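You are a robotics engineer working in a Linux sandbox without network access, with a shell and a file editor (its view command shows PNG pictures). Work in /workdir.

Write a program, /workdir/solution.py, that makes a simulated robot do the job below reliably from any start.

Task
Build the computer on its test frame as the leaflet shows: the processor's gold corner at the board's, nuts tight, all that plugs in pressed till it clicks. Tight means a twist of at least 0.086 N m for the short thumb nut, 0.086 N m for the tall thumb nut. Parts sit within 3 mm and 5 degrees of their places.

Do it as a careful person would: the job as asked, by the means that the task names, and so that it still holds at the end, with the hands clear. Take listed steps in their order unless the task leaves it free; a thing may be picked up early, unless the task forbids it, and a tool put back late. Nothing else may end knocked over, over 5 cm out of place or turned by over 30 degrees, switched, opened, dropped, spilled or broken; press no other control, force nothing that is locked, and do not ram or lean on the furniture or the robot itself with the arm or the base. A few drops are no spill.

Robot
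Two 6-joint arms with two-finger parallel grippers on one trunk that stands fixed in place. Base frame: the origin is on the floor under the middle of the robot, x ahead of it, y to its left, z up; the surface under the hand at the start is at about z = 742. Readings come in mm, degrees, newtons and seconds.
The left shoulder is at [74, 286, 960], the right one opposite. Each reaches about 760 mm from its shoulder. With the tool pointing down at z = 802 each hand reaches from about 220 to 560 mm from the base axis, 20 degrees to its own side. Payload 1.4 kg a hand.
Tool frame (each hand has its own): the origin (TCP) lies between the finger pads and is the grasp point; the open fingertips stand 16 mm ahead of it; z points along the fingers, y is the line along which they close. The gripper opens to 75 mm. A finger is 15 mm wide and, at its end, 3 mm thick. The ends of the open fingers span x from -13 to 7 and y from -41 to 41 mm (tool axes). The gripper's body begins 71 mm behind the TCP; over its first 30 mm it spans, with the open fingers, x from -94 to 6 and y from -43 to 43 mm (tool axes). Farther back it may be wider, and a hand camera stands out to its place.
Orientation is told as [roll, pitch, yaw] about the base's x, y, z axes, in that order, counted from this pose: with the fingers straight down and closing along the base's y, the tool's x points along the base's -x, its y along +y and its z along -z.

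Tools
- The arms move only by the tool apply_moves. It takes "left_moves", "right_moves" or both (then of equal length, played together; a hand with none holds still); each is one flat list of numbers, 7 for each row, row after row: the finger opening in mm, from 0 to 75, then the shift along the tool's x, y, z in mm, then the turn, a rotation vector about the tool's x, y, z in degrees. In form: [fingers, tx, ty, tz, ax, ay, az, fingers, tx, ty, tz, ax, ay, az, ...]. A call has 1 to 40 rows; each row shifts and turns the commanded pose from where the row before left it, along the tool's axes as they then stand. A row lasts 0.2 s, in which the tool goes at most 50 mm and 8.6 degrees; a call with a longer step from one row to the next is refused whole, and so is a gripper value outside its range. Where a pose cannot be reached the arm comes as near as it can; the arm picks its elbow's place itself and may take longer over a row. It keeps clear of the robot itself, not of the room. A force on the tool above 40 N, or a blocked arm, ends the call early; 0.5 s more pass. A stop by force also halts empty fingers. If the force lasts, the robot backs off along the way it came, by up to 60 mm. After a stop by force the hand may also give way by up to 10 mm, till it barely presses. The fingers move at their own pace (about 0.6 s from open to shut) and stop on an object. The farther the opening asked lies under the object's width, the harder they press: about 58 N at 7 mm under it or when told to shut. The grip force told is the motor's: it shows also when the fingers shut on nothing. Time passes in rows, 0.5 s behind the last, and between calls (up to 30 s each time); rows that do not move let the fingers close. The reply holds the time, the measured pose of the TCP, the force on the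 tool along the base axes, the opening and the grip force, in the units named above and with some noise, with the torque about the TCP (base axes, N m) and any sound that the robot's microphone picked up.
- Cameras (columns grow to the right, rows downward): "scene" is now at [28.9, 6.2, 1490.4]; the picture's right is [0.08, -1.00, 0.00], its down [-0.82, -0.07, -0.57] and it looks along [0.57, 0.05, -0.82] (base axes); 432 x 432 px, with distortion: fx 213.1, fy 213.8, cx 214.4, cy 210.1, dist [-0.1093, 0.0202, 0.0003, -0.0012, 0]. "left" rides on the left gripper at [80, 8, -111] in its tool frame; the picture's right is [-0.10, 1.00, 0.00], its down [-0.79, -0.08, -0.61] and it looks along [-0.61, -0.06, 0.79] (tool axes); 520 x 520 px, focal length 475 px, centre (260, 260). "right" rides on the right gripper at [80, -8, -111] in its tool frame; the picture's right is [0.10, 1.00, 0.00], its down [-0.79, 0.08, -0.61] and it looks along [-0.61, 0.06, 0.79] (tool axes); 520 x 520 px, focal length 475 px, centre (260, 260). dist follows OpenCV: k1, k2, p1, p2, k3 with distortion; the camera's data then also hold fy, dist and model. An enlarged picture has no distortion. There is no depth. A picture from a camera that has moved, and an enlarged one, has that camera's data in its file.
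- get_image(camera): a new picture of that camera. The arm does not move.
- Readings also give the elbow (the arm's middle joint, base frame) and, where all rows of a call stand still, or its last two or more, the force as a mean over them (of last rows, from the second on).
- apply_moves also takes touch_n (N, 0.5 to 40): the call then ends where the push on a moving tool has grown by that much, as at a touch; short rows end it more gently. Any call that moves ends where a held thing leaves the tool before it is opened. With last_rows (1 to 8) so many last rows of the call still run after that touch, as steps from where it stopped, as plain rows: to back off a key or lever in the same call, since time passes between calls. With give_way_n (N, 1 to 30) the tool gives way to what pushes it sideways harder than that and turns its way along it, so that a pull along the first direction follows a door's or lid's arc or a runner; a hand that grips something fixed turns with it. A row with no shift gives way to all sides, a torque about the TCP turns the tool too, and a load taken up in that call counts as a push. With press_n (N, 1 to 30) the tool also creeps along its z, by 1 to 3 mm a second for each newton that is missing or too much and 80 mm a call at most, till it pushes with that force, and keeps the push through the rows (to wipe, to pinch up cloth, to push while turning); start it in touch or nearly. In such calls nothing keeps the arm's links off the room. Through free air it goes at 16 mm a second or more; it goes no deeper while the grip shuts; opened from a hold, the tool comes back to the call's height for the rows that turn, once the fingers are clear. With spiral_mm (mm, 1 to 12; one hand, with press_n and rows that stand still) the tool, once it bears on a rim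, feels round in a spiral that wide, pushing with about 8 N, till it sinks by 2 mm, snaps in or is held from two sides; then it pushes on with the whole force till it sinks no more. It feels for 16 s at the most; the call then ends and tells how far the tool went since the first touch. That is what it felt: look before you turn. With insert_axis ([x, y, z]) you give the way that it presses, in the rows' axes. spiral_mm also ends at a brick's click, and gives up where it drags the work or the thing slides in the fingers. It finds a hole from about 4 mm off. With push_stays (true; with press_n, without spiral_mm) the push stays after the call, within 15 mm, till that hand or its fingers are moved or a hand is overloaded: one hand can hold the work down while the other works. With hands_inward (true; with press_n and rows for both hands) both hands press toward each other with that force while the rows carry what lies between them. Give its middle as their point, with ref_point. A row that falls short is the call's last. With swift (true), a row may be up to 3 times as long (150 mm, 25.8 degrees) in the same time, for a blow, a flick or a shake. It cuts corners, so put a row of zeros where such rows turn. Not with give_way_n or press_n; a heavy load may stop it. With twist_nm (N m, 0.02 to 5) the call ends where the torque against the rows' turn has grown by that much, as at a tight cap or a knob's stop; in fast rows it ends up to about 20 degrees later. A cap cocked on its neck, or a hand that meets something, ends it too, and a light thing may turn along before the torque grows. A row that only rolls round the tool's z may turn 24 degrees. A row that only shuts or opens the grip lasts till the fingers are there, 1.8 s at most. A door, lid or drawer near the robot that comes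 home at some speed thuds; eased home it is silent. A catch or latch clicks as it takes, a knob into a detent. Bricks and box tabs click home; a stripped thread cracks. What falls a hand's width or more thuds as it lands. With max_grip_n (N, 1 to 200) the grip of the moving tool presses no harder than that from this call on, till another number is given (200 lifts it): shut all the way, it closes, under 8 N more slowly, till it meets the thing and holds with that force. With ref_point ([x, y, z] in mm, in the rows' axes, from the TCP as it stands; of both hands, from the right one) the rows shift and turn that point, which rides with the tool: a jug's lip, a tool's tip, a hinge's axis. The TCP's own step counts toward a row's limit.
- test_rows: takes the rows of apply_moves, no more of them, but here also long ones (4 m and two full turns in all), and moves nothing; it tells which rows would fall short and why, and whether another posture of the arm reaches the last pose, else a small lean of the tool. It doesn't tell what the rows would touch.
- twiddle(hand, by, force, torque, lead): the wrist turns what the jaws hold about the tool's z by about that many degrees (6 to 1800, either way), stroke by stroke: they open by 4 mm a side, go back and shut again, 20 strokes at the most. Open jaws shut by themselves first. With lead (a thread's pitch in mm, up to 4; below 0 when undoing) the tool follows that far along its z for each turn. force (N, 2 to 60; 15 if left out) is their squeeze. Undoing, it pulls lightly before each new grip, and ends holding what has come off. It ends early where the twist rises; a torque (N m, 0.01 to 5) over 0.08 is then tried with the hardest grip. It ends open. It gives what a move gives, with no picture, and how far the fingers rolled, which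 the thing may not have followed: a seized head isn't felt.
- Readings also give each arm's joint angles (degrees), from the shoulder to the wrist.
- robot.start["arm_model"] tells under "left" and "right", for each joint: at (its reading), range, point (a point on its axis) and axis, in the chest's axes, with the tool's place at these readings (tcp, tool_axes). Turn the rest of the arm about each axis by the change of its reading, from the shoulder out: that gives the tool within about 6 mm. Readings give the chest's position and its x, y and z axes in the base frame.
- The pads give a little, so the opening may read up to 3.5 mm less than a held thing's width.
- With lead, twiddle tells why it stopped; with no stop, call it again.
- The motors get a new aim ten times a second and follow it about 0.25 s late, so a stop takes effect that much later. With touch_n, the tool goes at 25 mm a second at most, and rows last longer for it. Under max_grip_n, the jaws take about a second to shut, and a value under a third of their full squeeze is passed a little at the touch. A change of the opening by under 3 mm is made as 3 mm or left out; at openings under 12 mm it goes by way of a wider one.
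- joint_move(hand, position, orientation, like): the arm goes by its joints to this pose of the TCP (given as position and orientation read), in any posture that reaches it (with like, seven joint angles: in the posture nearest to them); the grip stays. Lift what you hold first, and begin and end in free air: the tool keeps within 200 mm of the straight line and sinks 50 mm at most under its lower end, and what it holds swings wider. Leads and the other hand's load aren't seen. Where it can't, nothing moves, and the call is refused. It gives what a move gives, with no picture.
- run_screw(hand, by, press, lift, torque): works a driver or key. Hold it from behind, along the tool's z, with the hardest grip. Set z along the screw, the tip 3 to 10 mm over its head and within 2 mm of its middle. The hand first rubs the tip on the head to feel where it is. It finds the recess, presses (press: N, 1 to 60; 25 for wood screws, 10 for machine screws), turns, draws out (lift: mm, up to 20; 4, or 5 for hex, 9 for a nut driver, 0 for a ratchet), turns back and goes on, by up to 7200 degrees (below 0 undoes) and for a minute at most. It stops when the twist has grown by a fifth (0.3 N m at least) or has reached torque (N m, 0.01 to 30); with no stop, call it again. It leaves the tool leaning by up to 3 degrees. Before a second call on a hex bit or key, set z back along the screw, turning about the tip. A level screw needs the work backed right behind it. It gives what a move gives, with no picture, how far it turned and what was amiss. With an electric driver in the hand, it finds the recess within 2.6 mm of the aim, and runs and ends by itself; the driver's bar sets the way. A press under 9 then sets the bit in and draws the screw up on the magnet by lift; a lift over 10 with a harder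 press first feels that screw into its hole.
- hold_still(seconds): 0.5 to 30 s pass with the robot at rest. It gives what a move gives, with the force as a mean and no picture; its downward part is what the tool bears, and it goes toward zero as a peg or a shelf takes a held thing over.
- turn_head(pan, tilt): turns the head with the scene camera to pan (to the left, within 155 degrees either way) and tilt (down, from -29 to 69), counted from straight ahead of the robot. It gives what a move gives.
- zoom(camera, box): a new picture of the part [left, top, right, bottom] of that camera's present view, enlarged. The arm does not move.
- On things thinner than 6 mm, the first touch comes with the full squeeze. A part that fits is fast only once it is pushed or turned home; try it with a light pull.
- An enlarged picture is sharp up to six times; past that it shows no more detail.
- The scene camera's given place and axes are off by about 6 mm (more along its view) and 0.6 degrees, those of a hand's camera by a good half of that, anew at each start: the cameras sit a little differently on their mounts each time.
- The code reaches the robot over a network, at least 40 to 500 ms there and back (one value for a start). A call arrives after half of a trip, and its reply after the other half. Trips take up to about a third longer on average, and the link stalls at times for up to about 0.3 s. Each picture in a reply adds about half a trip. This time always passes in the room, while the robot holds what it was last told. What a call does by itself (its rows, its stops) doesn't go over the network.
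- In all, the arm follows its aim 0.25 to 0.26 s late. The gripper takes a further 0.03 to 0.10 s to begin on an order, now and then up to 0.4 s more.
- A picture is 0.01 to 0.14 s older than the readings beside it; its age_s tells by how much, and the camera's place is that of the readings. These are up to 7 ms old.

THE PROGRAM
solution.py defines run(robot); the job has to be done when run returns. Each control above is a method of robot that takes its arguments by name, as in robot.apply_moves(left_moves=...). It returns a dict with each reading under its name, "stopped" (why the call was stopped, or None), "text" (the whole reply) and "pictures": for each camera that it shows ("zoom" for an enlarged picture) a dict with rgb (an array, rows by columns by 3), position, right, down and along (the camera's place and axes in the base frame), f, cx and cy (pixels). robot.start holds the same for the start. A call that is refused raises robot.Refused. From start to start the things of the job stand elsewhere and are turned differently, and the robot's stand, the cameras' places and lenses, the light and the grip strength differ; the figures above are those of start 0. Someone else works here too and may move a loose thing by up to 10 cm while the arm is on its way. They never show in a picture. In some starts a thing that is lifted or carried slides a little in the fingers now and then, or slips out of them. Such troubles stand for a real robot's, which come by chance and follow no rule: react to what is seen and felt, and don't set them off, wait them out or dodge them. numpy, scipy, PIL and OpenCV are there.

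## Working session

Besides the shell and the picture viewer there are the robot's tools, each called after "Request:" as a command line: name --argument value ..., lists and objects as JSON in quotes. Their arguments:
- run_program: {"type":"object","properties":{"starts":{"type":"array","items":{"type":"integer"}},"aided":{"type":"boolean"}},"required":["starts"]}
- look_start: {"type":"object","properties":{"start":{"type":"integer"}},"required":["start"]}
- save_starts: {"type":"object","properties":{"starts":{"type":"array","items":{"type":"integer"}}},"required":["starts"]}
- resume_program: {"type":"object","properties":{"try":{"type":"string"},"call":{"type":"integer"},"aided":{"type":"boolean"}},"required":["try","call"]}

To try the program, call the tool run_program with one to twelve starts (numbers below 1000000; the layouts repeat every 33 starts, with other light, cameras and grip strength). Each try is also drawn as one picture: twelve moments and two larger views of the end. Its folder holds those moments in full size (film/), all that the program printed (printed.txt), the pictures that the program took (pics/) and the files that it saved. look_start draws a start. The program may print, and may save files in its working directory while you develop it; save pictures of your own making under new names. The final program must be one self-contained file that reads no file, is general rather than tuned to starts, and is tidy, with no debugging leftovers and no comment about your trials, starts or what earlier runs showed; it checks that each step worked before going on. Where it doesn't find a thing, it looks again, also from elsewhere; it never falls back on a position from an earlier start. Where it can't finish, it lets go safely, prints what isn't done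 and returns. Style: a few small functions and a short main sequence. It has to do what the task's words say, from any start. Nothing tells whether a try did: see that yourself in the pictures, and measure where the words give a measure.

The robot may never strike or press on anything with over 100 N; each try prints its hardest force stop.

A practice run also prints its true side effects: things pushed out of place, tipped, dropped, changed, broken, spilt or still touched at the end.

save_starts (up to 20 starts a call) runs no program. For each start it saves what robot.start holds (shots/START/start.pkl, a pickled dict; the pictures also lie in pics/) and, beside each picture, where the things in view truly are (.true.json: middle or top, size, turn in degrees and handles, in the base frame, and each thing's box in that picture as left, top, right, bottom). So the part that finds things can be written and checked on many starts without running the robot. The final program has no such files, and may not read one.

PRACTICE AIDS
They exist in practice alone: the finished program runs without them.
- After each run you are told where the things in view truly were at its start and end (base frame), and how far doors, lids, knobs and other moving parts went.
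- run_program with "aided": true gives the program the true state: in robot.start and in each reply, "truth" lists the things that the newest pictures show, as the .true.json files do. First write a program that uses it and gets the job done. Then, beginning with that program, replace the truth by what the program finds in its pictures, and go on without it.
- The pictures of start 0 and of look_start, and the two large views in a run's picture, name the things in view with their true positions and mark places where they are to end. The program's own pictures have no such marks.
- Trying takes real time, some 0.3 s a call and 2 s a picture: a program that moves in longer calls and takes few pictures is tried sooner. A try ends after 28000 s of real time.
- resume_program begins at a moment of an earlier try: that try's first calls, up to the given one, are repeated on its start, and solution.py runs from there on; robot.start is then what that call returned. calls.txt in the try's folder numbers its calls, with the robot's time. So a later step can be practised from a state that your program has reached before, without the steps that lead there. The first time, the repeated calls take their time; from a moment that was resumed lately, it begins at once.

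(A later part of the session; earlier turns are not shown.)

```bash
cd /workdir && cat src/10_geom.py src/20_models.py src/25_parts.py
```

```text
"""Builds the computer on its test frame."""
import collections
import functools
import itertools

import cv2
import numpy as np
from scipy.spatial import ConvexHull
from scipy.spatial.transform import Rotation

# ---------------------------------------------------------------- poses (4 x 4, mm and degrees)

inv, norm = np.linalg.inv, np.linalg.norm
X, Y, Z = np.eye(3)


def shift(x=0., y=0., z=0.):
    pose = np.eye(4)
    pose[:3, 3] = x, y, z
    return pose


def turn(x=0., y=0., z=0.):
    pose = np.eye(4)
    pose[:3, :3] = cv2.Rodrigues(np.radians([x, y, z]))[0]
    return pose


def turn_of(pose):
    return Rotation.from_matrix(pose[:3, :3]).as_rotvec(degrees=True)


def yaw_of(pose):
    return np.degrees(np.arctan2(pose[1, 0], pose[0, 0]))


def tilt_of(pose):
    return np.degrees(np.arccos(np.clip(pose[2, 2], -1, 1)))


def apply(pose, points):
    return np.asarray(points, float) @ pose[:3, :3].T + pose[:3, 3]


def about(point, step):
    """The motion that turns by step[3:] about the point and shifts by step[:3]."""
    return shift(*(point + step[:3])) @ turn(*step[3:]) @ shift(*-point)


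def step_to(a, b):
    """Shift and turn, in the outer axes, that lead from pose a to pose b."""
    return np.r_[b[:3, 3] - a[:3, 3], turn_of(b @ inv(a))]


def unit(v):
    return v / np.maximum(norm(v, axis=-1, keepdims=True), 1e-9)


# ---------------------------------------------------------------- shapes, made of convex solids

class Solid:
    def __init__(self, points, colour):
        self.points, self.colour = np.array(points, float), np.array(colour, float)
        self.box = np.array(list(itertools.product(*zip(self.points.min(0), self.points.max(0)))))
        hull = ConvexHull(self.points)
        self.planes = np.unique(hull.equations.round(5) + 0., axis=0)
        normal = hull.equations[:, :3]
        edges = [(np.delete(hull.simplices[f], k), normal[[f, g]]) for f, row in enumerate(hull.neighbors)
                 for k, g in enumerate(row) if f < g and normal[f] @ normal[g] < .9999]
        self.edges, self.faces = map(np.array, zip(*edges))

    def moved(self, pose):
        return Solid(apply(pose, self.points), self.colour)


def block(x0, x1, y0, y1, z0, z1, colour):
    return [Solid(list(itertools.product((x0, x1), (y0, y1), (z0, z1))), colour)]


def box(x, y, width, depth, z0, z1, colour):
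    return block(x - width / 2, x + width / 2, y - depth / 2, y + depth / 2, z0, z1, colour)


def rod(x, y, width, z0, z1, colour, top=None, sides=16):
    a = np.arange(sides) * 2 * np.pi / sides
    return [Solid([(x + d / 2 * np.cos(t), y + d / 2 * np.sin(t), z)
                   for d, z in ((width, z0), (top or width, z1)) for t in a], colour)]


def pin(x, y, width, z0, z1, colour):
    return rod(x, y, width, z0, z1 - width / 4, colour) + rod(x, y, width, z1 - width / 4, z1, colour, width / 2)


def slot(x, y, width, depth, z0, z1, wall, colour):
    return sum((box(x + s * (width - wall) / 2, y, wall, depth, z0, z1, colour)
                + box(x, y + s * (depth - wall) / 2, width - 2 * wall, wall, z0, z1, colour) for s in (-1, 1)), [])


def plate(outline, z0, z1, colour):
    return [Solid([(x, y, z) for z in (z0, z1) for x, y in outline], colour)]


def dots(solids, spacing):
    """Points spread over the edges and faces of a shape."""
    found = []
    for solid in solids:
        for corners in solid.points[ConvexHull(solid.points).simplices]:
            n = int(norm(corners - corners[[1, 2, 0]], axis=1).max() / spacing * 1.5) + 1
            found += [np.array([(i, j, n - i - j) for i in range(n + 1) for j in range(n + 1 - i)]) @ corners / n]
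    found = np.concatenate(found)
    corners = np.concatenate([solid.points for solid in solids])
    return np.r_[corners, found[np.unique(np.round(found / spacing), axis=0, return_index=True)[1]]]


def distance_to(solids, points):
    """How far the points are from a shape, at least; negative inside it."""
    return np.min([(points @ s.planes[:, :3].T + s.planes[:, 3]).max(-1) for s in solids], 0)


def placed(pose, solids):
    return [solid.moved(pose) for solid in solids]


# ---------------------------------------------------------------- the things (x to the right, y to the back, as on the leaflet)

GREEN, RED, WHITE, BLACK, BLUE = (45, 105, 60), (175, 40, 35), (225, 222, 212), (42, 42, 44), (40, 75, 160)
STEEL, BRASS, ORANGE, YELLOW = (165, 170, 175), (175, 140, 50), (215, 115, 40), (230, 205, 45)
GREY, MAT, SHADE, MIRROR = (185, 185, 187), (85, 140, 185), (9, 9, 9), (60, 95, 70)
DARK, COPPER, ZINC, TEAL, NAVY = (62, 64, 70), (205, 135, 60), (150, 152, 155), (65, 130, 135), (45, 60, 120)

HOLES = (-75.1, 75.3), (75.2, 75.3), (-63.1, -77), (45.1, -77)
SOCKET = shift(12, -11.7)
BOARD_SHAPE = (box(0, 0, 170, 170, -1.7, 0, GREEN) + sum((rod(x, y, 4.9, -1, .05, BLACK) for x, y in HOLES), [])
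         + block(-42, 58, 60.4, 84.4, 0, 32.3, MIRROR) + block(-42, 58, 60.4, 84.4, 32.3, 32.8, STEEL)
         + slot(-46.1, -11.8, 8.3, 140, 0, 6, 1.7, RED) + slot(72.2, -11.8, 8.3, 140, 0, 6, 1.7, RED)
         + slot(-78.2, -7.8, 8.3, 90, 0, 7.9, 1.7, WHITE) + slot(-22, 40.3, 28.3, 7.8, 0, 6.9, 1.6, BLUE)
         + slot(-18, -73.9, 26.1, 9.1, 0, 6.9, 1.6, BLACK)
         + rod(46.1, 42.3, 10.2, 0, 1.8, WHITE) + rod(46.1, 42.3, 2.7, 1.8, 7, BRASS)
         + plate([(-20.2, -28.4), (-20.2, -44), (-4.6, -44)], 0, .1, YELLOW)
         + sum((rod(-33.1, y, 5.9, 0, 6.4, MIRROR) + rod(-33.1, y, 5.9, 6.4, 6.7, GREY) for y in (-19.8, -10.8, -1.8, 7.2)), [])
         + placed(SOCKET, box(0, 0, 44.7, 44.7, 0, 2.7, BLACK))
         + sum((placed(SOCKET @ turn(0, 0, a), box(0, 20.8, 44.7, 3.1, 2.7, 5.3, WHITE)
                       + box(20.8, 15.1, 3.1, 8.3, 2.7, 5.3, WHITE) + box(-20.8, 15.1, 3.1, 8.3, 2.7, 5.3, WHITE)
                       + rod(0, 45, 8, 0, 6.5, MIRROR) + rod(0, 45, 8, 6.5, 6.8, STEEL) + rod(0, 45, 4, 6.8, 16.5, GREY))
                for a in (0, 180)), []))

BOARD_SEAT = shift(-38.6, 4.7, 15.6)
FRAME = (box(0, 0, 307, 219.7, -3, 0, (150, 150, 158))
         + placed(BOARD_SEAT, sum((rod(x, y, 8.4, -15.6, -1.7, BRASS) + pin(x, y, 3.9, -1.7, top, BRASS)
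                                   for (x, y), top in zip(HOLES, (7.3, 3, 3, 7.3))), []))
         + sum((rod(x, 100.1, 10.6, 0, 12.4, BRASS) + pin(x, 100.1, 5.9, 12.4, 19.5, BRASS) for x in (-144, 144)), [])
         + slot(78.1, -37.1, 14.1, 77.3, 0, 25.3, 1.8, ORANGE) + slot(78.1, 47.1, 14.1, 77.3, 0, 25.3, 1.8, ORANGE)
         + slot(128.1, 5.1, 47.6, 157.6, 0, 14.3, 3.2, (20, 20, 20)) + slot(102.1, -97.3, 22.7, 14.7, 0, 12, 4, BLUE)
         + rod(68, -97.3, 15.7, 0, 8.3, BLACK) + rod(68, -97.3, 10.8, 8.3, 9.7, GREY))


def tray(x0, x1, y0, y1):
    return block(x0, x1, y0, y1, -3, 0, GREY) + block(x0 + 1, x1 - 1, y0 + 1, y1 - 1, -6, -3, BLACK)


LEFT_TRAY = (tray(-100, 100, -260, 80) + rod(55, -172, 3, 0, 4.6, ZINC, sides=8) + box(55, -230, 24, 24, 0, 8, ZINC)
             + sum((rod(x, -125, 3.6, 0, 10.6, ZINC, sides=8) + rod(x, -230, 3.6, 0, 4.7, ZINC, sides=8) for x in (-75, -25)), [])
             + slot(55, -122, 19, 11.5, 0, 11, 2, ZINC) + slot(-10, -178, 29, 8, 0, 10.6, 2, ZINC)
             + slot(-70, -178, 27, 10.2, 0, 7, 2, ZINC))
RIGHT_TRAY = (tray(-20, 190, -175, 195) + slot(90, 0, 21.5, 137, 0, 24, 2, ZINC)
              + sum((slot(x, 0, 12.8, 139.8, 0, 18, 2, ZINC) + slot(x * 45 / 42, 145, 13.9, 77, 0, 20, 2, ZINC) for x in (0, 42)), []))

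# The mat in the base's axes, from its front left corner, and the room to keep out of beside and behind it.
TABLE_TOP, MAT_WIDTH, MAT_DEPTH = 742, 821, 448
TABLE = (block(0, 600, -MAT_WIDTH, 0, -20, 0, MAT) + block(0, 600, 0, 400, -20, 0, (140, 140, 150))
         + block(62, 400, 20, 400, 0, 33, ORANGE) + block(MAT_DEPTH + 39, 650, -MAT_WIDTH, 400, 0, 200, WHITE)
         + sum((block(MAT_DEPTH + d, 600, -415, 30, 0, 1.7 * d + 25, WHITE) for d in (0, 15, 30, 45)), []))

CHEST = block(0, 168, -420, 420, 795, 852, DARK) + rod(60, 300, 110, 852, 1000, DARK) + rod(60, -300, 110, 852, 1000, DARK)
TIP = 16.3
_LEVELS = [[(x, y, z) for x in xs for y in ys] for z, xs, ys in (
    (13.7, (-6, 6), (0, 2.9)), (-11.7, (-27.3, 5.6), (.6, 7.6)), (-51, (-65.5, 6.4), (3.4, 23.3)), (-70, (-84, 9), (3.4, 23.3)))]
FINGER = [Solid(a + b, SHADE) for a, b in zip(_LEVELS, _LEVELS[1:])]
FINGERS = FINGER, placed(np.diag([1., -1, 1, 1]), FINGER)
PALM = block(-94, 11, -60, 60, -100, -70, SHADE)
WRIST = rod(-44, 0, 70, -200, -100, SHADE, sides=8) + block(0, 96, -22, 22, -128, -97, SHADE)
MOUNT = {'left': shift(80.05, 8.1, -111.3) @ turn(-28.48, -31.42, 91.8),
         'right': shift(80.35, -8.15, -111.75) @ turn(-30.56, -27.75, 81.11)}


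def gripper(pose, gap):
    return [(FINGERS[0], pose @ shift(y=gap / 2)), (FINGERS[1], pose @ shift(y=-gap / 2)), (PALM, pose)]


class Kind:
    """A kind of part, with its origin under its middle.

    folds: how many turns about its z leave it as it is. pinches: where it can be taken, as (point, closing axis, width).
    rests: the poses in which it can lie on a level top. entry: how far above its seat it first touches."""

    def __init__(self, name, solids, folds, pinches, rests, entry):
        self.name, self.solids, self.pinches, self.entry = name, solids, pinches, entry
        self.turns = np.array([turn(z=a) for a in np.arange(folds) * 360 / folds])
        self.points = np.concatenate([solid.points for solid in solids])
        self.dots = dots(solids, 6)
        self.middle = (self.points.min(0) + self.points.max(0)) / 2
        self.rests = [shift(*-apply(rest, self.middle)[:2], -apply(rest, self.points)[:, 2].min()) @ rest for rest in rests]

    def within(self, points):
        low, high = points.min(0), points.max(0)
        near = [solid for solid in self.solids if (solid.box[0] < high).all() and (solid.box[-1] > low).all()]
        return distance_to(near or self.solids[:1], points) < 0


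def nut(name, height, lean, colour):
    solids = rod(0, 0, 10, 0, height - 11, colour) + rod(0, 0, 16, height - 11, height, colour) + rod(0, 0, 4.6, -.1, height + .1, BLACK)
    pinches = [((0, 0, height - 5), Y, 16)] + [((0, 0, z), Y, 10) for z in (.5, 11, 20) if z < height - 11]
    return Kind(name, solids, 24, pinches, [UP, turn(y=90 - lean), OVER], 7.3)


UP, OVER, FLAT, FLIPPED = turn(), turn(y=180), turn(y=90), turn(y=-90)
BOARD = Kind('main board', BOARD_SHAPE, 1, [((8, 72.4, 22), Y, 24), ((12, -11.7, 3.2), Y, 44.7), ((12, 3.4, 3.2), X, 44.7)], [UP], 6.6)
SHORT_NUT, TALL_NUT = nut('short thumb nut', 20, 0, BRASS), nut('tall thumb nut', 42, 5, BLUE)
PROCESSOR = Kind('processor', box(0, 0, 37.6, 37.6, 0, 1, GREEN) + box(0, 0, 36, 36, 1, 4, GREY) + box(7, 7, 10.2, 10.2, 4, 4.1, (115, 115, 118))
                 + plate([(-17, -17), (-17, -2.8), (-2.8, -17)], 4, 4.1, YELLOW),
                 1, [((0, 0, 2.5), X, 37), ((0, 0, 2.5), Y, 37)], [UP, OVER], 2.6)
BEEPER = Kind('beeper', rod(0, 0, 12, 0, 16, BLACK) + rod(0, 0, 9, 16, 16.1, WHITE), 24, [((0, 0, z), Y, 12) for z in (10, 1)],
              [UP, FLAT, OVER], 5.2)
CARD = Kind('wireless card', box(0, 0, 1.7, 22, 0, 28, BLUE) + box(0, 0, 3.3, 18, 10.7, 23.8, GREY),
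            2, [((0, 0, 20), X, 3.3), ((0, 0, 20), Y, 22)], [FLAT], 6)
CELL = Kind('coin cell', placed(shift(z=10) @ turn(y=90), rod(0, 0, 20, -1.6, 1.6, GREY, sides=20)),
            2, [((0, 0, 14), X, 3.2), ((0, 0, 10), Y, 20)], [FLAT], 6)
MEMORY = Kind('memory module', box(0, 0, 1.3, 132.2, 0, 7, BRASS) + box(0, 0, 5.9, 132.2, 7, 34, RED) + box(0, 0, 5.9, 120, 34, 37, WHITE),
              2, [((0, y, 28), X, 5.9) for y in (0, -45, 45)] + [((0, y, 18.5), Z, 37) for y in (-40, 40)], [FLAT], 5)
COOLER = Kind('finned cooler', box(0, 0, 15.8, 105.7, 0, 2.2, COPPER) + box(0, 0, 58, 58, 3, 27.7, STEEL)
              + sum((rod(0, 45 * s, 5.5, 0, 2.3, DARK) + rod(25 * s, 25 * s, 3, 27.7, 34.5, GREY, sides=8) for s in (-1, 1)), []),
              2, [((0, 0, 17), X, 58), ((0, 0, 17), Y, 58)], [UP], 9.7)
FAN = Kind('cooler fan', box(0, 0, 60, 60, 0, 15, BLACK) + rod(0, 0, 54, -.05, 15.05, (150, 80, 35), sides=20) + rod(0, 0, 25, 1, 15.1, ORANGE)
           + sum((rod(x, y, 5, -.1, 15.1, SHADE, sides=8) for x in (-25.2, 25.2) for y in (-25.2, 25.2)), []),
           4, [((0, 0, 8), X, 60)], [UP], 6.8)
GRAPHICS = Kind('graphics card', block(5.7, 7.5, -65.2, 65.2, 8, 69, NAVY) + block(-7, 5.7, -60.3, 60.3, 10, 66.6, DARK)
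                + box(-.75, 0, 4.2, 99, 66.6, 66.7, (100, 180, 235)),
                1, [((.25, y, 56), X, 14.5) for y in (0, -40, 40)], [FLAT, FLIPPED], 7)
SUPPLY = Kind('power supply', box(0, 0, 40, 150, 0, 81, DARK), 2, [((0, y, 66), X, 40) for y in (0, -45, 45)], [UP], 14.3)
DRIVE = Kind('solid state drive', box(0, 0, 6.8, 70, 0, 100, BLACK) + box(0, 0, 7, 57, 41, 55, GREY) + box(0, 0, 7, 57, 55, 92, TEAL),
             2, [((0, 0, z), X, 7) for z in (86, 50)] + [((0, 0, 60), Y, 70)], [FLAT], 25.3)
AERIAL = Kind('aerial', rod(0, 0, 12, 0, 21, BLACK) + rod(0, 0, 12, 21, 108, BLACK, 7.6),
              24, [((0, 0, z), Y, 13 - z / 20) for z in (95, 65, 35)], [turn(y=91)], 5.6)
STICK = Kind('boot stick', box(0, 0, 4.5, 12, 0, 13, STEEL) + box(0, 0, 8, 17.3, 13, 50, YELLOW),
             2, [((0, 0, z), axis, width) for z in (41, 22) for axis, width in ((X, 8), (Y, 17.3))], [FLAT], 10)
POSTS = [(*apply(BOARD_SEAT, (x, y, 0))[:2], 6) for x, y in HOLES] + [(x, 100.1, 6) for x in (-144, 144)]
TEST_FRAME = Kind('test frame', FRAME, 1, [(post, axis, 8.5 + 2 * (post[1] > 100)) for post in POSTS for axis in (X, Y)]
                  + [((78.1, y, 16), X, 14.1) for y in (-50, 60)], [UP], 0)

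# Where the parts stand on the trays.
LEFT_HOMES = [(BOARD, shift(z=15.7)), (PROCESSOR, shift(55, -230, 8) @ turn(z=90)), (STICK, shift(55, -122) @ turn(z=90)),
              (CARD, shift(-10, -178) @ turn(z=90)), (CELL, shift(-70, -178) @ turn(z=90))]
RIGHT_HOMES = [(MEMORY, shift()), (MEMORY, shift(42)), (GRAPHICS, shift(90)), (DRIVE, shift(0, 145)), (DRIVE, shift(45, 145)),
               (AERIAL, shift(105, 160)), (AERIAL, shift(160, 160))]
STRAYS = [SUPPLY, FAN, COOLER, TALL_NUT, TALL_NUT, SHORT_NUT, SHORT_NUT, BEEPER]

# The leaflet's steps: each part, whether it goes on the board or on the frame, and its seat there.
STEPS = [(BOARD, False, BOARD_SEAT), *[(SHORT_NUT, False, BOARD_SEAT @ shift(*HOLES[k])) for k in (0, 3)],
         (PROCESSOR, True, SOCKET @ shift(z=2.7)), (BEEPER, True, shift(46.1, 42.3, 1.8)),
         (CARD, True, shift(-22, 40.3, 1) @ turn(z=90)), (CELL, True, shift(-18, -73.9, 1) @ turn(z=90)),
         (MEMORY, True, shift(-46.1, -11.8, 1)), (MEMORY, True, shift(72.2, -11.8, 1)), (COOLER, True, SOCKET @ shift(z=6.8)),
         (TALL_NUT, True, SOCKET @ shift(0, 45, 9)), (TALL_NUT, True, SOCKET @ shift(0, -45, 9)),
         (FAN, True, SOCKET @ shift(z=34.5)), (GRAPHICS, True, shift(-78.2, -7.8, 1)), (SUPPLY, False, shift(128.1, 5.1)),
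         (DRIVE, False, shift(78.1, 47.1)), (DRIVE, False, shift(78.1, -37.1)), (STICK, False, shift(102.1, -97.3, 2) @ turn(z=90)),
         (AERIAL, False, shift(-144, 100.1, 12.4)), (AERIAL, False, shift(144, 100.1, 12.4))]
```

```bash
cd /workdir && cat src/30_vision.py src/40_kin.py src/50_world.py
```

```text
# ---------------------------------------------------------------- seeing: shapes fitted to the edges in pictures

class View:
    """A picture with its camera's pose."""

    def __init__(self, picture, pose=None):
        u, _, v = np.linalg.svd(np.stack([picture[k] for k in ('right', 'down', 'along')], 1))
        self.told = shift(*picture['position'])
        self.told[:3, :3] = u @ v
        self.pose = self.told if pose is None else pose
        self.f, self.centre = picture['f'], np.array([picture['cx'], picture['cy']]) + PIXEL
        self.rgb = cv2.GaussianBlur(np.float32(picture['rgb']), (0, 0), .7)
        self.size = np.array(self.rgb.shape[1::-1])

    def project(self, points):
        p = (points - self.pose[:3, 3]) @ self.pose[:3, :3]
        return self.centre + self.f * p[..., :2] / np.maximum(p[..., 2:], 1.), p[..., 2]

    def rays(self, pixels):
        flat = (np.asarray(pixels) - self.centre) / self.f
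        return np.concatenate([flat, np.ones_like(flat[..., :1])], -1) @ self.pose[:3, :3].T

    def on_level(self, pixels, z):
        rays = self.rays(pixels)
        return self.pose[:3, 3] + rays * (z - self.pose[2, 3]) / rays[..., 2:]

    def shows(self, pixels, margin=2):
        return ((pixels > margin) & (pixels < self.size - 1 - margin)).all(-1)


PIXEL = -.5


def read_at(image, pixels):
    return cv2.remap(image, np.float32(pixels), None, cv2.INTER_LINEAR, borderMode=cv2.BORDER_REPLICATE)


def cast(view, scene, pixels):
    """Depth, number of the body and colour that the scene, a list of (solids, pose), shows at these pixels."""
    rays = view.rays(pixels)
    nearness, owner, colour = np.zeros(len(rays)), np.full(len(rays), -1), np.zeros((len(rays), 3))
    for number, (solids, pose) in enumerate(scene):
        eye, local = apply(inv(pose), view.pose[:3, 3]), rays @ pose[:3, :3]
        corners, depth = view.project(apply(pose, [solid.box for solid in solids]))
        low, high, cut = corners.min(1), corners.max(1), depth.min(1) <= 1
        overlaps = ((low <= pixels.max(0)) & (high >= pixels.min(0))).all(1)
        for k in np.flatnonzero((depth.max(1) > 1) & (cut | overlaps)):
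            solid, (u, v) = solids[k], pixels.T
            chosen = np.flatnonzero(cut[k] | (u >= low[k, 0]) & (u <= high[k, 0]) & (v >= low[k, 1]) & (v <= high[k, 1]))
            side = solid.planes[:, :3] @ eye + solid.planes[:, 3] + 1e-9
            if not len(chosen) or side.max() < 0:
                continue
            w = -(solid.planes[:, :3] / side[:, None]) @ local[chosen].T
            front = w[side > 0]
            hit = front.min(0) > np.maximum(w[side < 0].max(0), nearness[chosen])
            up = (solid.planes[side > 0, :3] @ pose[2, :3])[front[:, hit].argmin(0)]
            chosen = chosen[hit]
            nearness[chosen], owner[chosen] = front[:, hit].min(0), number
            colour[chosen] = solid.colour * (.7 + .3 * up[:, None])
    return 1 / np.maximum(nearness, 1e-5), owner, colour


def outline(view, bodies, others=(), spacing=5.):
    """Points on the bodies' visible edges, with each edge's normal in the picture and the colours on both sides."""
    ends, who = [], []
    for number, (solids, pose) in enumerate(bodies):
        eye = apply(inv(pose), view.pose[:3, 3])
        for solid in solids:
            edge = solid.points[solid.edges]
            front = (solid.faces * (eye - edge[:, :1])).sum(2) > 0
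            sharp = (solid.faces[:, 0] * solid.faces[:, 1]).sum(1) < .7
            keep = (front[:, 0] != front[:, 1]) | (front[:, 0] & sharp)
            ends.append(apply(pose, edge[keep]))
            who += [number] * keep.sum()
    ends, who = np.concatenate(ends), np.array(who)
    depth = np.maximum(view.project(ends)[1].mean(1), 60)
    count = np.cumsum(norm(ends[:, 1] - ends[:, 0], axis=1) * view.f / depth / spacing)
    marks = np.arange(.5, count[-1])
    index = np.searchsorted(count, marks)
    part = 1 - (count[index] - marks) / np.diff(count, prepend=0)[index]
    along = ends[index, 1] - ends[index, 0]
    points = ends[index, 0] + part[:, None] * along
    pixels, depth = view.project(points)
    tangent = view.project(points + .1 * unit(along))[0] - pixels
    keep = view.shows(pixels) & (depth > 20) & (norm(tangent, axis=1) > .03 * view.f / np.maximum(depth, 20))
    if not keep.any():
        return np.zeros((0, 3)), np.zeros((0, 2)), np.zeros((2, 0, 3)), np.zeros(0, bool)
    points, pixels, depth, who = points[keep], pixels[keep], depth[keep], who[index][keep]
    normals = unit(tangent[keep])[:, ::-1] * [1, -1]
    far, owner, colour = (v.reshape(2, len(points), *v.shape[1:]) for v in cast(
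        view, list(bodies) + list(others), np.concatenate([pixels - 1.2 * normals, pixels + 1.2 * normals])))
    slack = 1 + 6 * depth / view.f
    hidden = (far < depth - 3 * slack).any(0) | ((owner != who) & (owner >= 0) & (far < depth - slack)).any(0)
    keep = ~hidden & ((owner == who) & (abs(far - depth) < 3 * slack)).any(0) & (norm(colour[1] - colour[0], axis=1) > 8)
    known = (owner >= 0).all(0)
    return points[keep], normals[keep], colour[:, keep], known[keep]


def edge_evidence(view, pixels, normals, colours, known, reach):
    """Along each normal, the offsets of the picture's edges and how well each suits the expected colours."""
    offsets = np.arange(-reach - 2., reach + 3)
    strip = read_at(view.rgb, pixels[:, None] + offsets[:, None] * normals[:, None])
    change = (strip[:, 2:] - strip[:, :-2]) / (12 + (strip[:, 2:] + strip[:, :-2]).mean(2, keepdims=True) * .06)
    expected = unit(colours[1] - colours[0])[:, None]
    size, fitting = norm(change, axis=2), (change * expected).sum(2)
    strength = np.where(known[:, None], np.maximum(.7 * fitting + .3 * size, .25 * size), size)
    before, here, after = strength[:, :-2], strength[:, 1:-1], strength[:, 2:]
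    peak = (here > before) & (here >= after)
    fine = .5 * (after - before) / np.maximum(2 * here - before - after, 1e-6)
    return offsets[2:-2] + peak * fine, peak * here ** 2 / (here ** 2 + .5)


def slopes(view, points, normals, pivot):
    """How far each edge moves in the picture per mm of shift and per degree of turn about the pivot."""
    pixels, depth = view.project(points)
    push = np.c_[view.f * normals, -((pixels - view.centre) * normals).sum(1)] / depth[:, None] @ view.pose[:3, :3].T
    return np.c_[push, np.radians(np.cross(points - pivot, push))]


def fit(view, bodies, others, pivot, spread, reaches, start, spacing):
    """The motion about the pivot that lays the bodies on their edges, its information matrix and each edge's support.

    The spread is the covariance of that motion beforehand."""
    prior = inv(spread)
    total, information, support = np.zeros(6) if start is None else start, prior, np.zeros(0)
    for reach in reaches:
        motion = about(pivot, total)
        points, normals, colours, known = outline(view, [(s, motion @ p) for s, p in bodies], others, spacing)
        if len(points) < 5:
            return total, prior, np.zeros(0)
        slope = slopes(view, points, normals, pivot + total[:3])
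        offsets, quality = edge_evidence(view, view.project(points)[0], normals, colours, known, reach)
        step, rows = np.zeros(6), np.arange(len(points))
        for width in np.geomspace(reach * .7, max(1., reach / 5), 8):
            weight = quality / (1 + ((offsets - (slope @ step)[:, None]) / width) ** 2) ** 2
            best = weight.argmax(1)
            support = weight[rows, best]
            weighted = slope.T * support / (width ** 2 * max(2, len(rows) / 100))
            information = weighted @ slope + prior
            step = np.linalg.solve(information, weighted @ offsets[rows, best] - prior @ total)
        total = np.r_[total[:3] + step[:3], turn_of(turn(*step[3:]) @ turn(*total[3:]))]
    return total, information, support


def orientation_field(view, blur):
    """Per pixel, the doubled angle of the edge there as a vector that is the longer the clearer the edge."""
    gx, gy = (cv2.Sobel(view.rgb, cv2.CV_32F, *d) / (48 + .24 * view.rgb.mean(2, keepdims=True)) for d in ((1, 0), (0, 1)))
    xx, yy, xy = (gx * gx).sum(2), (gy * gy).sum(2), (gx * gy).sum(2)
    return cv2.GaussianBlur(np.dstack([xx - yy, 2 * xy]) / (xx + yy + 1)[..., None], (0, 0), blur)


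def colour_match(seen, expected):
    """From 0 to 1, how well colours agree when light and shade are allowed for."""
    seen, expected = np.log(seen + 25), np.log(expected + 25)
    gap = seen - expected
    level = gap.mean(-1)
    return np.exp(-((gap - level[..., None]) ** 2).sum(-1) / .12 - level ** 2 / .5)


def slide(field, pixels, weights, reach):
    """The mean of weights times field over the pixels, for every shift of them by up to reach."""
    padded = np.pad(field, ((reach, reach), (reach, reach), (0, 0)))
    total = np.zeros((2 * reach + 1, 2 * reach + 1), np.float32)
    for (u, v), w in zip(np.rint(pixels).astype(int), np.float32(weights)):
        total += padded[v:v + 2 * reach + 1, u:u + 2 * reach + 1] @ w
    return total / max(len(pixels), 1)


def candidates(view, points, normals, pivot, spread, reach, count):
    """The likeliest motions about the pivot, from sliding and turning these edges over the picture."""
    field, found = orientation_field(view, 2.), []
    slope = np.concatenate([slopes(view, points, np.tile(d, (len(points), 1)), pivot) for d in np.eye(2)])
    gain = np.linalg.solve(slope.T @ slope / len(slope) + inv(spread), slope.T / len(slope))
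    pixels = view.project(points)[0]
    notch = np.degrees(6 / max(norm(pixels - pixels.mean(0), axis=1).mean(), 30))
    turns = int(min(2.5 * spread[5, 5] ** .5, 180) / notch + .5)
    for yaw in notch * np.arange(-turns, turns + 1):
        motion = about(points.mean(0), np.r_[0, 0, 0, 0, 0, yaw])
        pixels = view.project(apply(motion, points))[0]
        seen = view.shows(pixels)
        x, y = (normals[seen] @ turn(z=-yaw * view.pose[2, 2])[:2, :2]).T
        score = slide(field, pixels[seen], np.c_[x * x - y * y, 2 * x * y], reach)
        for v, u in np.argwhere((score == cv2.dilate(score, np.ones((9, 9)))) & (score > max(.6 * score.max(), 0))):
            step = gain @ np.repeat([u - reach, v - reach], len(points)) + np.r_[apply(motion, pivot) - pivot, 0, 0, yaw]
            found.append((score[v, u] * (1 - .3 * np.hypot(u - reach, v - reach) ** 2 / reach ** 2), step))
    return [step for _, step in sorted(found, key=lambda f: -f[0])[:count]]


def locate(view, bodies, others, pivot, spread):
    """Like fit, with a search first where the bodies may be more than a few pixels from where they are expected."""
    points, normals, _, _ = outline(view, bodies, others)
    if len(points) < 6:
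        return np.zeros(6), inv(spread), np.zeros(0)
    every = slice(None, None, 1 + len(points) // 250)
    slope = slopes(view, points[every], normals[every], pivot)
    reach = int(min(2.8 * np.percentile((slope @ spread * slope).sum(1), 90) ** .5, 110))
    starts = [None] + (candidates(view, points[every], normals[every], pivot, spread, reach, 3) if reach > 8 else [])
    spacing = np.clip(len(points) / 30, 2.5, 7)
    tries = [fit(view, bodies, others, pivot, spread, (8, 5), start, spacing) for start in starts]
    best = max(tries, key=lambda t: t[2].sum() / max(len(t[2]), 3.5 * len(points) / spacing) - .003 * t[0] @ inv(spread) @ t[0])
    return fit(view, bodies, others, pivot, spread, (4, 3), best[0], min(spacing, 4))


# ---------------------------------------------------------------- the arms' geometry

SIDE = {'left': 1, 'right': -1}
RANGES = np.array([[-148, 173], [-88, 118], [25, 172], [-88, 88], [2, 178], [-118, 118]])
STIFFNESS = np.array([80, 80, 80, 12, 10, 10])  # N m per radian


def joints_for(side, poses):
    """The six joint angles that put the tool at a pose (or at each of many); the arm is stretched out where it is too far."""
    s, x, y, z = SIDE[side], poses[..., :3, 0], poses[..., :3, 1], poses[..., :3, 2]
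    wrist = poses[..., :3, 3] - 166.4 * z - 44 * x - [60, 300 * s, 960]
    heading = np.arctan2(wrist[..., 1], wrist[..., 0])
    ahead = unit(wrist * [1, 1, 0])
    pitch = np.arctan2((z * ahead).sum(-1), z[..., 2]) % (2 * np.pi)
    r, h = (wrist * ahead).sum(-1) - 20 - 73.8 * np.sin(pitch), wrist[..., 2] - 73.8 * np.cos(pitch)
    bend = np.arccos(np.clip((r * r + h * h - 264 ** 2 - 252.2 ** 2) / (2 * 264 * 252.2), -1, np.cos(np.radians(12))))
    shoulder = np.arctan2(r, h) - np.arctan2(252.2 * np.sin(bend), 264 + 252.2 * np.cos(bend))
    elbow = bend + np.radians(13.76)
    k = np.cos(pitch)[..., None] * ahead - np.sin(pitch)[..., None] * Z
    sway = np.arcsin(np.clip(np.cross(ahead, z)[..., 2], -1, 1))
    return np.degrees(np.stack([-s * heading, shoulder, elbow, pitch - shoulder - elbow, np.pi / 2 + s * sway,
                                s * np.arctan2((k * y).sum(-1), (k * x).sum(-1))], -1))


def strain(joints):
    """A cost that grows as the joints near the ends of their ranges; infinite where they leave no room for corrections."""
    room = np.minimum(joints - RANGES[:, 0], RANGES[:, 1] - joints)
    return np.where(room.min(-1) < 4, np.inf, (6 / np.maximum(room, 4) ** 2 * [4, 4, 30, 4, 4, 4]).sum(-1))


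def chain(side, joints):
    """The tool's pose at these joint angles, and each joint's place and axis."""
    s = SIDE[side]
    pose, places, axes = shift(60, 300 * s, 960), [], []
    for offset, axis, angle in zip((0 * X, 20 * X, 264 * Z, 245 * Z - 60 * X, 73.8 * Z, 0 * X),
                                   (-s * Z, Y, Y, Y, -s * X, -s * Z), joints - np.array([0, 0, 0, 0, 90, 0])):
        pose = pose @ shift(*offset)
        places.append(pose[:3, 3])
        axes.append(pose[:3, :3] @ axis)
        pose = pose @ turn(*axis * angle)
    return pose @ shift(44, 0, 166.4), np.array(places), np.array(axes)


def jacobian(side, joints, point=None):
    """Shift of the point (mm) and turn (degrees) per degree of each joint."""
    pose, places, axes = chain(side, joints)
    return np.c_[np.radians(np.cross(axes, (pose[:3, 3] if point is None else point) - places)), axes].T


# ---------------------------------------------------------------- what is where: one Kalman filter over things, hands and cameras

def lever(point, pivot):
    """Restates a small motion about a point as one about the pivot."""
    matrix = np.eye(6)
    matrix[:3, 3:] = np.radians(np.cross(np.eye(3), pivot - point)).T
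    return matrix


def both(pose):
    return np.kron(np.eye(2), pose[:3, :3])


class Thing:
    """A shape whose pose is known, within some doubt, in the axes of the thing that carries it."""

    def __init__(self, world, name, solids, parent=None, local=None, doubt=(0,) * 6):
        self.world, self.name, self.solids = world, name, solids
        self.parent, self.local = parent, np.eye(4) if local is None else local
        self.states = world.admit(self, doubt)

    def base(self):
        return self.parent.pose() if self.parent else np.eye(4)

    def pose(self):
        return self.base() @ self.local

    def place(self):
        return self.pose()[:3, 3]

    def levers(self, pivot):
        """How the thing moves about the pivot with each of the filter's states."""
        matrix = self.parent.levers(pivot) if self.parent else np.zeros((6, len(self.world.doubt)))
        matrix[:, self.states] += lever(self.place(), pivot) @ both(self.base())
        return matrix

    def correct(self, change):
        self.local = about(self.local[:3, 3], change[self.states]) @ self.local

    def loosen(self, doubt, axes=None, pivot=None):
        """Adds doubt: mm and degrees along the axes of a pose (the base's if none), about a pivot (the thing's origin)."""
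        spread = both(self.base()).T @ (np.eye(6) if pivot is None else lever(pivot, self.place()))
        spread = spread @ both(np.eye(4) if axes is None else axes) * doubt
        self.world.doubt[self.states, self.states] += spread @ spread.T

    def settle(self, parent, local, doubt):
        """Forgets where the thing was and takes it to be at this pose on the parent."""
        self.parent, self.local = parent, local
        self.world.doubt[self.states] = self.world.doubt[:, self.states] = 0
        self.loosen(doubt, self.pose())

    def hand_to(self, parent):
        """From now on the thing, where it is, moves with this parent (None: it stands on the table)."""
        pose, change = self.pose(), np.eye(len(self.world.doubt))
        relative = self.levers(pose[:3, 3]) - (parent.levers(pose[:3, 3]) if parent else 0)
        self.parent = parent
        self.local = inv(self.base()) @ pose
        change[self.states] = both(self.base()).T @ relative
        self.world.doubt = change @ self.world.doubt @ change.T

    def bodies(self):
        return [(self.solids, self.pose())] if self.solids else []

    def rides_on(self, other):
        return self is other or bool(self.parent) and self.parent.rides_on(other)


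class Hand(Thing):
    """A gripper. Its pose is the reading, corrected for errors of the tool, the joints, the stand and for passing play."""

    PLAY = np.array([1.4, 1.4, 1.4, .25, .25, .25])

    def __init__(self, world, side):
        super().__init__(world, side, None, doubt=np.r_[[2] * 3, [1.5] * 3, [.6, 1, 1, 2.5, 1.5, 2], [4] * 3, [.4] * 3, self.PLAY])
        self.side, self.shoulder = side, np.array([60, 300 * SIDE[side], 960.])
        self.errors, self.gap, self.joints = np.zeros((4, 6)), 75., None
        self.camera = Thing(world, side, None, self, MOUNT[side], (3, 1.7, 3.7, .3, .3, .3))

    def take(self, reading):
        """Takes in a new reading; the farther the arm has gone, the less of its play is as it was."""
        if self.joints is not None:
            keep = np.exp(-norm(step_to(chain(self.side, self.joints)[0], reading) * [1, 1, 1, 3, 3, 3]) / 250)
            doubt, play = self.world.doubt, slice(self.states.stop - 6, self.states.stop)
            self.errors[3] *= keep
            doubt[play] *= keep
            doubt[:, play] *= keep
            doubt[play, play] += np.diag(self.PLAY ** 2 * (1 - keep ** 2))
        self.joints = joints_for(self.side, reading)
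        self.local = self.pose_at(self.joints)

    def pose_at(self, joints):
        tool, offsets, stand, play = self.errors
        pose = about(self.shoulder, stand) @ chain(self.side, joints + offsets)[0] @ about(0 * Z, tool)
        return about(pose[:3, 3], play) @ pose

    def joints_at(self, poses):
        """What the joints will read when the tool truly is at a pose, or at each of many."""
        tool, offsets, stand, play = self.errors
        plain = inv(about(0 * Z, play)) @ poses
        plain[..., :3, 3] = poses[..., :3, 3] - play[:3]
        return joints_for(self.side, inv(about(self.shoulder, stand)) @ plain @ inv(about(0 * Z, tool))) - offsets

    def levers(self, pivot):
        matrix = np.zeros((6, len(self.world.doubt)))
        matrix[:, self.states] = lever(self.place(), pivot) @ np.hstack(
            [both(self.local), jacobian(self.side, self.joints), lever(self.shoulder, self.place()), np.eye(6)])
        return matrix

    def correct(self, change):
        self.errors += change[self.states].reshape(4, 6)
        self.local = self.pose_at(self.joints)

    def bodies(self):
        return gripper(self.local, self.gap)


class World:
    FLOOR = np.diag([.15, .15, .15, .05, .05, .05]) ** 2

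    def __init__(self):
        self.things, self.doubt = [], np.zeros((0, 0))

    def admit(self, thing, doubt):
        known = len(self.doubt)
        self.doubt = np.pad(self.doubt, (0, len(doubt)))
        self.doubt[known:, known:] = np.diag(np.square(doubt))
        self.things.append(thing)
        return slice(known, len(self.doubt))

    def bodies(self, without=()):
        return [body for thing in self.things if thing not in without for body in thing.bodies()]

    def spread(self, thing, other, pivot):
        """The levers and the covariance of one thing's motion against another's."""
        levers = thing.levers(pivot) - other.levers(pivot)
        return levers, levers @ self.doubt @ levers.T + self.FLOOR

    def learn(self, levers, spread, motion, information):
        gain = self.doubt @ levers.T @ inv(spread)
        self.doubt = self.doubt - gain @ (spread - inv(information)) @ gain.T
        self.doubt = (self.doubt + self.doubt.T) / 2
        for thing in self.things:
            thing.correct(gain @ motion)

    def impose(self, thing, other, pose, doubt, axes):
        """Learns that a thing is at a pose, as seen from another, within a doubt along and about the axes of a third pose."""
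        pivot, step = axes[:3, 3], pose @ inv(thing.pose())
        levers, spread = self.spread(thing, other, pivot)
        weight = both(axes) / np.square(doubt) @ both(axes).T
        information = weight + inv(spread)
        self.learn(levers, spread, np.linalg.solve(information, weight @ np.r_[apply(step, pivot) - pivot, turn_of(step)]), information)

    def observe(self, view, camera, things, least=.33, bodies=None):
        """Fits these things, as one, to the view and learns from it if their edges are there. Gives the edges' support."""
        view.pose, pivot = camera.pose(), things[0].place()
        levers, spread = self.spread(things[0], camera, pivot)
        bodies = bodies or [body for thing in things for body in thing.bodies()]
        motion, information, support = locate(view, bodies, self.bodies(things), pivot, spread)
        if len(support) < 12 or support.mean() < least:
            return 0. if len(support) >= 12 else None
        self.learn(levers, spread, motion, information)
        view.pose = camera.pose()
        return support.mean()
```

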